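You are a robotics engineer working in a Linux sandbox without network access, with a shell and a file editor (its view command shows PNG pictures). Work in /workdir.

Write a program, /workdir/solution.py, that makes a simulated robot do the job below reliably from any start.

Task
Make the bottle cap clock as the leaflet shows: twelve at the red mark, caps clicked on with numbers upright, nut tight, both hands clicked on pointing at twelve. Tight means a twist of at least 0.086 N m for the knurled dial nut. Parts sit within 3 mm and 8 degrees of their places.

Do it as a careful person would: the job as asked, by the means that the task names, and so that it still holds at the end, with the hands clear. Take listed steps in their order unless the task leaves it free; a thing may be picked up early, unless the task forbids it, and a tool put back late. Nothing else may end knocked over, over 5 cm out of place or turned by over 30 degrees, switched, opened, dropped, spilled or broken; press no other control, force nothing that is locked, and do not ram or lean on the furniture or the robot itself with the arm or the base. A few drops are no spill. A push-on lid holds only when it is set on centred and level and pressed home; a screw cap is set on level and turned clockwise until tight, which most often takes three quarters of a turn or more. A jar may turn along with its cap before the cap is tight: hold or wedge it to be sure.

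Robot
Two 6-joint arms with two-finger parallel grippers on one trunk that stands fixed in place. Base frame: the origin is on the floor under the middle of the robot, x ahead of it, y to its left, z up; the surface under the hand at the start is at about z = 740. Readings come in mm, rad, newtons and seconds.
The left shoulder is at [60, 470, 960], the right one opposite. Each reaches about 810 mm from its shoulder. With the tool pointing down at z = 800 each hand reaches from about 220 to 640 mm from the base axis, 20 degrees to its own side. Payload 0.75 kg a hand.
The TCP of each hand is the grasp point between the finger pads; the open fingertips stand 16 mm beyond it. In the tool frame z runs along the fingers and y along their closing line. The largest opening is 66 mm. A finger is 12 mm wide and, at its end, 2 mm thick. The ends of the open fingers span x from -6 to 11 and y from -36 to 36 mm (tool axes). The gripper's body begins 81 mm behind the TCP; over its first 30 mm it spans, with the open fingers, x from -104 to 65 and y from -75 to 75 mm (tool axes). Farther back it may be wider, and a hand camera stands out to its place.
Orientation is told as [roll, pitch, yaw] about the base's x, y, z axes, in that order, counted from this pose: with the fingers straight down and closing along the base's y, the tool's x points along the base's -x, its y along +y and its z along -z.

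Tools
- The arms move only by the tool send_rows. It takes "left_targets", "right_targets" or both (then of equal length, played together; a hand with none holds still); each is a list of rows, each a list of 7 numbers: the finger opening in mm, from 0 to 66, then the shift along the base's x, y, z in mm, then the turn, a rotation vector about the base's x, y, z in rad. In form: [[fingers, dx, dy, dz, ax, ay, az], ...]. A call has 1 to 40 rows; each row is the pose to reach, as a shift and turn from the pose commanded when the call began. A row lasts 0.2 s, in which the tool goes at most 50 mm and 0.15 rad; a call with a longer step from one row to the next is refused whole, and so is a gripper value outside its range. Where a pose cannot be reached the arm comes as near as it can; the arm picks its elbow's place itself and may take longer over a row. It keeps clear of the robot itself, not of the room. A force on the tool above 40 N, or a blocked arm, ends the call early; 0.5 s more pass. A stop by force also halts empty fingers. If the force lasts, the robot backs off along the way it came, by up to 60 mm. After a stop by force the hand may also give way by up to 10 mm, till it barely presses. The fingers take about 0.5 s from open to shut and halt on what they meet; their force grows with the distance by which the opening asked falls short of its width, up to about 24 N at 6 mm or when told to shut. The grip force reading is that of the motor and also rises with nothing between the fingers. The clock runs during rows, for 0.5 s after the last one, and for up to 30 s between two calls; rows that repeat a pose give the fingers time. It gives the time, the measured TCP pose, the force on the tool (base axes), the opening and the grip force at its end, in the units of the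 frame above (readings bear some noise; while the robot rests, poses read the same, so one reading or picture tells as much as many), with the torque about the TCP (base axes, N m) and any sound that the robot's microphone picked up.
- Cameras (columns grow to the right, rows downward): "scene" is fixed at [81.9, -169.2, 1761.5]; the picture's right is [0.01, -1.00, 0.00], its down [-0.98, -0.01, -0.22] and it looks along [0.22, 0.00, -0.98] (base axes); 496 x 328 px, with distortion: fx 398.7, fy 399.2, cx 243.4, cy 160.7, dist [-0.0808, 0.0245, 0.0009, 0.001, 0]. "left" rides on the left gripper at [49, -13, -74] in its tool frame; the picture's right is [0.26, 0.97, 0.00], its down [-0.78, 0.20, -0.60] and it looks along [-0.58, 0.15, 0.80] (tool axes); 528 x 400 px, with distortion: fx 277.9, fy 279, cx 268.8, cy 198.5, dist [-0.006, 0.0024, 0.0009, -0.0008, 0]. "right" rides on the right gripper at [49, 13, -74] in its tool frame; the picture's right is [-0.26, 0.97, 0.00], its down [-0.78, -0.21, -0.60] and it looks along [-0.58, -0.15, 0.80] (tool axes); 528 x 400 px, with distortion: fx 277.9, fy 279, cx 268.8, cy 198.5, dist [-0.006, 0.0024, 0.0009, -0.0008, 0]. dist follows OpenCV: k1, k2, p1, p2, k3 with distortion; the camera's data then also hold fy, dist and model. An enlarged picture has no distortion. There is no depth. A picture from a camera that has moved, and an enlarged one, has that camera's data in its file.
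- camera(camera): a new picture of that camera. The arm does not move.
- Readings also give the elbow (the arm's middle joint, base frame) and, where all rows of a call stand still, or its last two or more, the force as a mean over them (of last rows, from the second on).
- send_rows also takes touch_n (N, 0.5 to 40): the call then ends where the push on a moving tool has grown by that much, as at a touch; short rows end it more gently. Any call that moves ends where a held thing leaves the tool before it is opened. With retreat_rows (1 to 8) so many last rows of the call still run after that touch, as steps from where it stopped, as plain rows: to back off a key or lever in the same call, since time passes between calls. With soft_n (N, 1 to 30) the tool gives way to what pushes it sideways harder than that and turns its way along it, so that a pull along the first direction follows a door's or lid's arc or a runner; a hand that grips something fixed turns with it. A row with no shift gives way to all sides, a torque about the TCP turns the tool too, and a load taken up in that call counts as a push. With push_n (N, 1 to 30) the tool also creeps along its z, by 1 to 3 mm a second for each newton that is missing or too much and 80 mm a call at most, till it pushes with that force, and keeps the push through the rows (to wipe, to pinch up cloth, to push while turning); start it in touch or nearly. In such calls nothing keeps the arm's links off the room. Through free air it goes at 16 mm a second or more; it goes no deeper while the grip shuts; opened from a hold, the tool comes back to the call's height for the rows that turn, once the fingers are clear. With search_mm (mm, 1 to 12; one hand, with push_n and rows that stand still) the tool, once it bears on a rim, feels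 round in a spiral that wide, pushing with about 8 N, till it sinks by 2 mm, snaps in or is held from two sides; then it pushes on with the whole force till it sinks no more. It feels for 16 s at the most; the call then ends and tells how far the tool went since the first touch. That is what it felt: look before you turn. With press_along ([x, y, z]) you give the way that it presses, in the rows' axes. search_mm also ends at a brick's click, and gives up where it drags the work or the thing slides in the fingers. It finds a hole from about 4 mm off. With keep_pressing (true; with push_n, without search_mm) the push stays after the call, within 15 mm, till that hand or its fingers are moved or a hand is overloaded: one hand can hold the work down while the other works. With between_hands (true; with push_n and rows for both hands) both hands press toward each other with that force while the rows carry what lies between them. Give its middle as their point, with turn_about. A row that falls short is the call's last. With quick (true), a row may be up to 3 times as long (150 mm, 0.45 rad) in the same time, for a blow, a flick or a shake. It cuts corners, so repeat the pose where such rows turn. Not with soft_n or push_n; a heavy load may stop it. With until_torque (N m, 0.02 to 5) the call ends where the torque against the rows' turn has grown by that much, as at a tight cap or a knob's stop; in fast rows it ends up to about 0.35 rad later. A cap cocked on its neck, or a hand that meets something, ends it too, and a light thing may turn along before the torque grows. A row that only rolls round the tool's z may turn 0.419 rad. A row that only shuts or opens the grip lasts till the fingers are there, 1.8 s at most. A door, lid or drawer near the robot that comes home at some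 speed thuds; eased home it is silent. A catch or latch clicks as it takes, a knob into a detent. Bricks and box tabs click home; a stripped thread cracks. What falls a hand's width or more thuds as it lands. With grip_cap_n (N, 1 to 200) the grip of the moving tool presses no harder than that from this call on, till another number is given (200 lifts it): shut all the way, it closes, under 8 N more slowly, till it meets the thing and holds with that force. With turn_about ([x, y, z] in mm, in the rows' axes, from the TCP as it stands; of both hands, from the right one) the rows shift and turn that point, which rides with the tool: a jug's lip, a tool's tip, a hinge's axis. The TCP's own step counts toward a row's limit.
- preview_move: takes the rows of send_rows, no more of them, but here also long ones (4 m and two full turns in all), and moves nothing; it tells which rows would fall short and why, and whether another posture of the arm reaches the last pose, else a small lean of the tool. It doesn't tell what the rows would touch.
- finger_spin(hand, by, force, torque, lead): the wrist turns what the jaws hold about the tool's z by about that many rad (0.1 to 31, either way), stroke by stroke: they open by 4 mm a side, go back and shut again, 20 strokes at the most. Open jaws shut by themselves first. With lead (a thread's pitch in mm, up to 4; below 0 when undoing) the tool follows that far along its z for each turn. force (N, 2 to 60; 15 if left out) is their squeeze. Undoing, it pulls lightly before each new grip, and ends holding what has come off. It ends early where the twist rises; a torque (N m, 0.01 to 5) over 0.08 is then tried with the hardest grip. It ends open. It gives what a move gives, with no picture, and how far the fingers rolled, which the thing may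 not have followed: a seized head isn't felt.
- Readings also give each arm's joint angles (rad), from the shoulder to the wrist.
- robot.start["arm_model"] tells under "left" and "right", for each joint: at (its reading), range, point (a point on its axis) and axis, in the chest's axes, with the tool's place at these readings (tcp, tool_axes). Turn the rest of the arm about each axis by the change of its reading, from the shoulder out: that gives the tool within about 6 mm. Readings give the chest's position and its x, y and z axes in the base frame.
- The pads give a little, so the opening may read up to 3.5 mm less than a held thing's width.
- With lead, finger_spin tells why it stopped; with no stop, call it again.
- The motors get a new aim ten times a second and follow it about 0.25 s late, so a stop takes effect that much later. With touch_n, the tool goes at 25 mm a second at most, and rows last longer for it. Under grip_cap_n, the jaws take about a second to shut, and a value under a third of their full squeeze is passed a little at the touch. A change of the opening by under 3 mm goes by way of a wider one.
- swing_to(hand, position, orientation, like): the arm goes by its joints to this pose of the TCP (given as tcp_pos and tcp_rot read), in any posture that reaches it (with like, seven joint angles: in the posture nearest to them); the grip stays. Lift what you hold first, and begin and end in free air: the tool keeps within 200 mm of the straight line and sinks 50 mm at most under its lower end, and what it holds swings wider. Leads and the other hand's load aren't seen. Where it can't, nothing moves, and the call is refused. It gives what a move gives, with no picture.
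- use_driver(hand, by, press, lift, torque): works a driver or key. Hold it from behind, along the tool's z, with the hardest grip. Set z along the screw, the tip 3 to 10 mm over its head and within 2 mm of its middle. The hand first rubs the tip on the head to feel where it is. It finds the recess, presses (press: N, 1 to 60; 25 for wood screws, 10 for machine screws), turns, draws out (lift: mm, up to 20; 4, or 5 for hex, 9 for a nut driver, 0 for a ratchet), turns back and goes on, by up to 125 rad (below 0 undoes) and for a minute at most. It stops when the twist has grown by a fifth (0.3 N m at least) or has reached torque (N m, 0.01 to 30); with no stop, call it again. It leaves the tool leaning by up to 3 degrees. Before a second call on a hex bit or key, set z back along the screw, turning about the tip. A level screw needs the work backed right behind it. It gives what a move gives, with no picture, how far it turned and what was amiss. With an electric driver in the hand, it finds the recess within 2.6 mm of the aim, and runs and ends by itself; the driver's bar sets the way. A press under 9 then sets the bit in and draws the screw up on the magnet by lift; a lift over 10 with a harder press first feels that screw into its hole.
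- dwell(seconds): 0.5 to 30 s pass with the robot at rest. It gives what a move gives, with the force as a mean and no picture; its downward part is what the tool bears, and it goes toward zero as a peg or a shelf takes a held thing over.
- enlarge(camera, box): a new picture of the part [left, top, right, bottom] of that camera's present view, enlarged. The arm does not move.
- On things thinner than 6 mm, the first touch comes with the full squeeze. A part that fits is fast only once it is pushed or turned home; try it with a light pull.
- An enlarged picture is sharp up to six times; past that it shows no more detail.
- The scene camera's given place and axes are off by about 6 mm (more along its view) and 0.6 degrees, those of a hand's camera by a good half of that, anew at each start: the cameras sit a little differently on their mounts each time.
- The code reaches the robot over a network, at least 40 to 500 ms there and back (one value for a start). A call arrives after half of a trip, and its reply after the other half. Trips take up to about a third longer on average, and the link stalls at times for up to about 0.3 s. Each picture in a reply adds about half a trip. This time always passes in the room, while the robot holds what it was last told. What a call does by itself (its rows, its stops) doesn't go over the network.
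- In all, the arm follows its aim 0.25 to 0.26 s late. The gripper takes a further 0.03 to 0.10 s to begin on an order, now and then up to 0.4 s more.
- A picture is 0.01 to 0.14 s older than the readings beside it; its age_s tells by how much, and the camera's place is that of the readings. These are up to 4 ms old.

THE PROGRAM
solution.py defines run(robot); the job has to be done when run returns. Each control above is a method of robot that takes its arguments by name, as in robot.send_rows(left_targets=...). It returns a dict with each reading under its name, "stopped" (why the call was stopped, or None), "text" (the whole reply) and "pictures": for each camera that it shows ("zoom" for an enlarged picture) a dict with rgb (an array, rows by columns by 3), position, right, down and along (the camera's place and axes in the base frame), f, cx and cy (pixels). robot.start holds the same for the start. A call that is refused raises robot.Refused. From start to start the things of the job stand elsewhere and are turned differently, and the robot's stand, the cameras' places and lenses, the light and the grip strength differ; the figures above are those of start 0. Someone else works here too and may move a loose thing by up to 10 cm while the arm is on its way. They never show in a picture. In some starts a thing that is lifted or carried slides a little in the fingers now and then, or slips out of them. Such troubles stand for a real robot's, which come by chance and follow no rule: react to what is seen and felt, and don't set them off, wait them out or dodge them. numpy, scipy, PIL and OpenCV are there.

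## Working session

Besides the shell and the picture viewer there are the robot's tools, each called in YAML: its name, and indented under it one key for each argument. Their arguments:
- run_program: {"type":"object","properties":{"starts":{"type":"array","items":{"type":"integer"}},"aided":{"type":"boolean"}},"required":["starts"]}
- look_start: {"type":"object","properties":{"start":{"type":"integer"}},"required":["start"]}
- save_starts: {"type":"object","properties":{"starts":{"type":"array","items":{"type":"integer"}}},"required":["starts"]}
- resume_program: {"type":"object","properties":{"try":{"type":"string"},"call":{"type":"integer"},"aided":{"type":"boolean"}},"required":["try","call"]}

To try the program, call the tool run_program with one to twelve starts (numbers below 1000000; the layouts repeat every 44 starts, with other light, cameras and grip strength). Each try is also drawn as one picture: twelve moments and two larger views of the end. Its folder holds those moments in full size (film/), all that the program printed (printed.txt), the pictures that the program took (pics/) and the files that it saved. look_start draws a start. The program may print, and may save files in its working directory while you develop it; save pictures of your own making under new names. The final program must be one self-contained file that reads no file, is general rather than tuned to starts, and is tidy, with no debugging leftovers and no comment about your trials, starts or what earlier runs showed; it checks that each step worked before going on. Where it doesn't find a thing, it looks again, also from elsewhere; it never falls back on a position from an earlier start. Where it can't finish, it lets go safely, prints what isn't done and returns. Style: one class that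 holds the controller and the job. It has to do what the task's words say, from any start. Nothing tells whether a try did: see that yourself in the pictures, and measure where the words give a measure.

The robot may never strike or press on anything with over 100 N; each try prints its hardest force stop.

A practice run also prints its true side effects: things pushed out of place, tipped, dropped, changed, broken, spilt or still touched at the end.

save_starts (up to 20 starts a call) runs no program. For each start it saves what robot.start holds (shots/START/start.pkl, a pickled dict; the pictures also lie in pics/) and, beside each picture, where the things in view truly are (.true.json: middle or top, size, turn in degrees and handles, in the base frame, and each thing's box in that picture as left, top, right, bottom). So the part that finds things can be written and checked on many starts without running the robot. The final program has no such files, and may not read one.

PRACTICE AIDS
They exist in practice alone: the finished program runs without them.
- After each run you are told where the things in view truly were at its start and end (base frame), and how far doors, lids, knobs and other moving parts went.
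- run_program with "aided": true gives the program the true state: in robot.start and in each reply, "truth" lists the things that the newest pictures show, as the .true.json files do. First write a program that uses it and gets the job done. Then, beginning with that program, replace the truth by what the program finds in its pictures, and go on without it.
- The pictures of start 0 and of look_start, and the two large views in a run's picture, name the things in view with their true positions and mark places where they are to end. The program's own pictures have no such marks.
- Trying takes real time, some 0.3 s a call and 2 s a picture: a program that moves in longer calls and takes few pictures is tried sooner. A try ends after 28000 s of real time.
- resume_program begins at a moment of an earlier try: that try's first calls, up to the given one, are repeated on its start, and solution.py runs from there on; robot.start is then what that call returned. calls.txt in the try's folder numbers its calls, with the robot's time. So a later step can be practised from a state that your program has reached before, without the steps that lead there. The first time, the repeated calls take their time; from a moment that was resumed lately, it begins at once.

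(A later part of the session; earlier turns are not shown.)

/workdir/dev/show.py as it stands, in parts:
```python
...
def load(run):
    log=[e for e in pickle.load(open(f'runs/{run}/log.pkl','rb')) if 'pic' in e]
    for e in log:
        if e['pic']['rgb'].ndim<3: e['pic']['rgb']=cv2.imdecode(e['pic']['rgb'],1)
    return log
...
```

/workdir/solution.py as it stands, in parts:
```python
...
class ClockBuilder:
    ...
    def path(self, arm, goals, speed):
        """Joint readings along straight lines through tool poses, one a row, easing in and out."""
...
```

View /workdir/v/b.png

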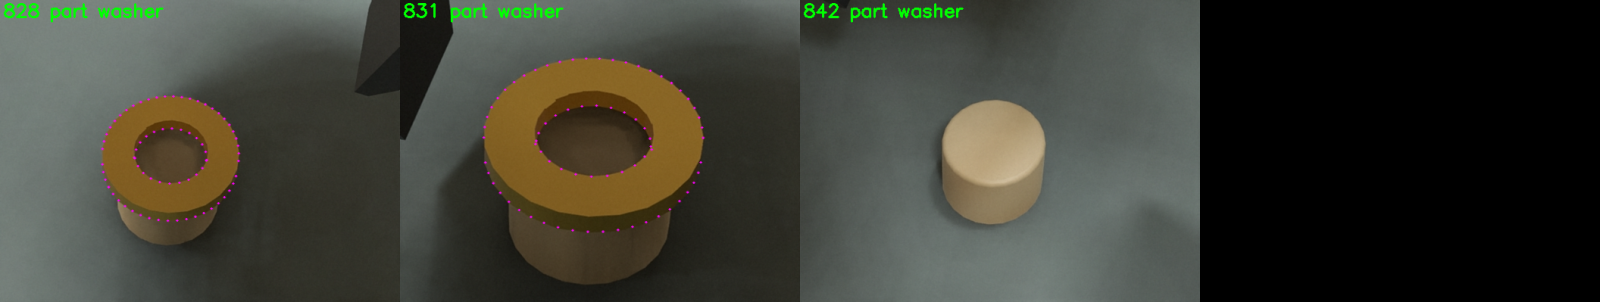

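View /workdir/v/a.png

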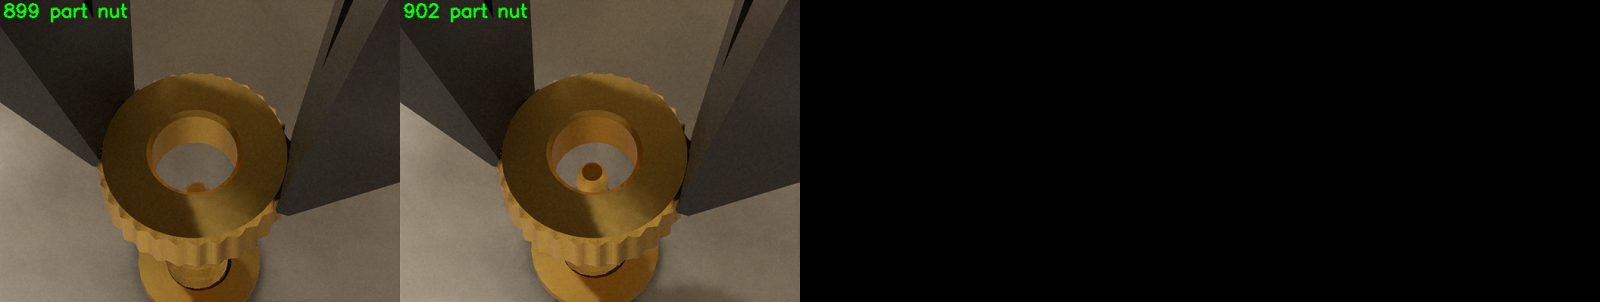

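```bash
cd /workdir && sed -n 371,384p runs/025_start266/trace.txt | cut -c1-130; grep -h -A5 "plan washer" runs/02[45]*/trace.txt | grep -E "plan|width|at grip" | cut -c1-60 | paste - - - | awk '{$1="";$2="";print}' | cut -c1-140 | head -40; cat dev/show.py; cat > /tmp/n.py <<'EOF'
import sys; sys.path.insert(0,'/workdir')
import pickle,glob
from solution import *
for f in sorted(glob.glob('runs/02[45]*/log.pkl')):
    L=pickle.load(open(f,'rb'))
    print(f[5:17],[ (e['n'],e['counts']) for e in L if e['name']=='nut' and e['tag']=='part' and e['width']<22])
EOF
python /tmp/n.py | cut -c1-220; rm -f trace.txt
```

```text
1307s #862 survey left [432.62 216.93 766.2 ] ['washer']
1310s #865 found washer [380.75 258.17 754.2 ] 0.0
1310s #865 survey left [497.62 216.93 766.2 ] []
1310s #865 plan washer left 0.3 60.0
1315s #867   seen 22 [-1.29  0.26  0.13] 0.01
1318s #870   seen 0 [-0.26  0.11  0.46] 0.01
1323s #873   at grip [0.3  0.5  1.85]
1324s #874    down [ 3.82 -3.02  2.72]
1326s #875    down [ 2.42 -1.71  2.92]
1328s #876    down [ 1.6  -1.28  2.83]
1328s #876   touch [ 1.6  -1.28 -0.17]
1329s #877   width 13.7
1337s #880   dial [0.12 0.06 0.08]
1337s #881   held 13.7 True [2.35 0.49 0.03] [ 0.33 -0.93  0.  ]
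  plan washer left 0.5 30.0 1086s #710 at grip [ 0.07 -0.43 -0.59] 1088s #711 width 13.9
  plan washer left 0.5 30.0 1560s #967 at grip [ 0.49 -0.49 -0.03] 1561s #968 width 14.1
  plan washer left 0.3 -75.0 1220s #905 at grip [0.31 0.53 0.06] 1221s #906 width 13.9
  plan washer left 0.5 30.0 1145s #857 at grip [-0.11 -0.17 -0.01] 1146s #858 width 14.1
  plan washer left 0.3 15.0 1046s #708 at grip [-0.12 0.66 -0.54] 1047s #709 width 14.1
  plan washer left 0.5 15.0 861s #617 at grip [0.12 0.23 0.37] 862s #618 width 13.8
  plan washer left 0.3 -60.0 1143s #785 at grip [-0.53 -0.46 0.15] 1144s #786 width 14.1
  plan washer left 0.0 -30.0 1378s #851 at grip [ 0.24 -0.51 0.34] 1379s #852 width 14.1
  plan washer left 0.6 45.0 1061s #727 at grip [-0.14 -0.29 -0.08] 1062s #728 width 14.8
  plan washer left 0.3 -45.0 1256s #800 at grip [0.37 0.02 0.32] 1257s #801 width 14.9
  plan washer left 0.4 30.0 1496s #985 at grip [-0.21 0.56 -0.85] 1498s #986 width 13.9
  plan washer left 0.4 -75.0 1343s #937 at grip [0.3 0.39 0.4 ] 1344s #938 width 13.7
  plan washer left 0.3 30.0 1242s #833 at grip [ 0.12 -0.13 -0.14] 1243s #834 width 11.8
  plan washer left 0.3 -75.0 1310s #865 plan washer left 0.3 60.0 1323s #873 at grip [0.3 0.5 1.85]
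  plan washer left 0.4 15.0 1588s #988 at grip [ 0.18 0.47 -0.9 ] 1589s #989 width 13.9
  plan washer left 0.3 30.0 1189s #627 at grip [-0.25 -0.36 -0.33] 1190s #628 width 14.0
  plan washer left 0.3 -30.0 1094s #654 at grip [-0.11 -0.26 -0.78] 1096s #655 width 14.1
  plan washer left 0.5 30.0 1072s #726 at grip [0.67 0.13 0.1 ] 1073s #727 width 14.0
  plan washer left 0.4 -75.0 1156s #801 at grip [ 0.39 -0.21 -0.07] 1158s #802 width 13.9
  plan washer left 0.0 -15.0 1627s #861 at grip [ 0.37 0.57 -0. ] 1628s #862 width 14.4
  plan washer left 0.4 30.0 1238s #829 at grip [ 0.47 -0.51 0.02] 1239s #830 width 14.0
  plan washer left 0.4 30.0 1253s #700 at grip [-0.25 0.62 -0.02] 1254s #701 width 14.7
  plan washer left 0.3 15.0 1394s #970 at grip [ 0.12 0.19 -0.5 ] 1395s #971 width 14.6
  plan washer left 0.15 30.0 1104s #700 at grip [-0.54 -0.27 -0.53] 1105s #701 width 13.9
  plan washer left 0.5 45.0 1206s #832 at grip [ 0.25 -0.01 -0.47] 1208s #833 width 14.9
import sys; sys.path.insert(0,'/workdir'); sys.path.insert(0,'/workdir/dev')
from t2 import *
def load(run):
    log=[e for e in pickle.load(open(f'runs/{run}/log.pkl','rb')) if 'pic' in e]
    for e in log:
        if e['pic']['rgb'].ndim<3: e['pic']['rgb']=cv2.imdecode(e['pic']['rgb'],1)
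    return log
def view_of(e):
    v=make_view(e['pic']); hide_fingers(v,e['mount'],e['width']); return v
if __name__=='__main__':
    log=load(sys.argv[1]); sel=sys.argv[4:]; ims=[]
    for i,e in enumerate(log):
        rng=[s for s in sel if '-' in s]
        if sel and not(e['tag'] in sel or str(e.get('name')) in sel or str(e['n']) in sel or any(int(s.split('-')[0])<=e['n']<=int(s.split('-')[1]) for s in rng)): continue
        im=draw(e['pic'],view_of(e),part_of(e['name']),e['F']) if e.get('F') is not None and e.get('name') else e['pic']['rgb'][::-1,::-1,::-1].copy()
        cv2.putText(im,f"{e['n']} {e['tag']} {e.get('name')}",(4,22),0,.8,(0,255,0),2); ims.append(im)
    mont(ims,int(sys.argv[2]),w=int(sys.argv[3]))
024_start220 [(749, [(44, 45), (19, 30)]), (752, [(44, 45), (18, 30)])]
024_start221 [(1002, [(40, 41), (24, 30)]), (1005, [(40, 41), (20, 30)])]
024_start223 [(956, [(37, 41), (27, 30)]), (960, [(30, 42), (30, 30)])]
024_start226 [(917, [(44, 44), (25, 30)]), (921, [(42, 44), (25, 30)])]
024_start229 [(740, [(36, 44), (26, 30)]), (743, [(37, 44), (27, 30)])]
024_start231 [(660, [(33, 40), (30, 30)]), (665, [(38, 40), (22, 30)])]
024_start233 [(822, [(33, 43), (22, 30)]), (827, [(32, 43), (24, 30)])]
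024_start238 [(910, [(29, 41), (28, 30)]), (913, [(32, 41), (28, 30)])]
024_start247 [(766, [(37, 38), (12, 30)]), (770, [(38, 38), (14, 30)])]
024_start252 [(844, [(32, 43), (28, 30)]), (848, [(32, 42), (26, 30)])]
024_start257 [(1024, [(45, 45), (15, 30)]), (1027, [(43, 45), (17, 30)])]
024_start263 [(993, [(45, 45), (28, 30)]), (1005, [(45, 45), (25, 30)])]
025_start266 [(919, [(32, 40), (25, 30)]), (924, [(40, 40), (23, 30)])]
025_start269 [(1031, [(39, 41), (26, 30)]), (1034, [(39, 41), (25, 30)])]
025_start271 [(673, [(35, 43), (29, 30)]), (678, [(34, 43), (28, 30)])]
025_start272 [(696, [(34, 41), (28, 30)]), (701, [(33, 41), (26, 30)])]
025_start274 [(761, [(39, 42), (23, 30)]), (766, [(41, 42), (23, 30)])]
025_start278 [(849, [(35, 45), (22, 30)]), (852, [(43, 45), (23, 30)])]
025_start279 [(899, None), (902, None), (917, [(36, 41), (24, 30)]), (945, [(31, 38), (29, 30)]), (948, [(26, 38), (28, 30)])]
025_start285 [(875, [(34, 43), (23, 30)]), (880, [(37, 43), (23, 30)])]
025_start286 [(745, [(41, 44), (20, 30)]), (753, [(43, 44), (22, 30)])]
025_start287 [(1005, [(37, 44), (27, 30)]), (1008, [(37, 44), (27, 30)])]
025_start288 [(737, [(35, 44), (25, 30)]), (742, [(36, 44), (27, 30)])]
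025_start289 [(880, [(40, 41), (20, 30)]), (884, [(39, 41), (21, 30)])]
```

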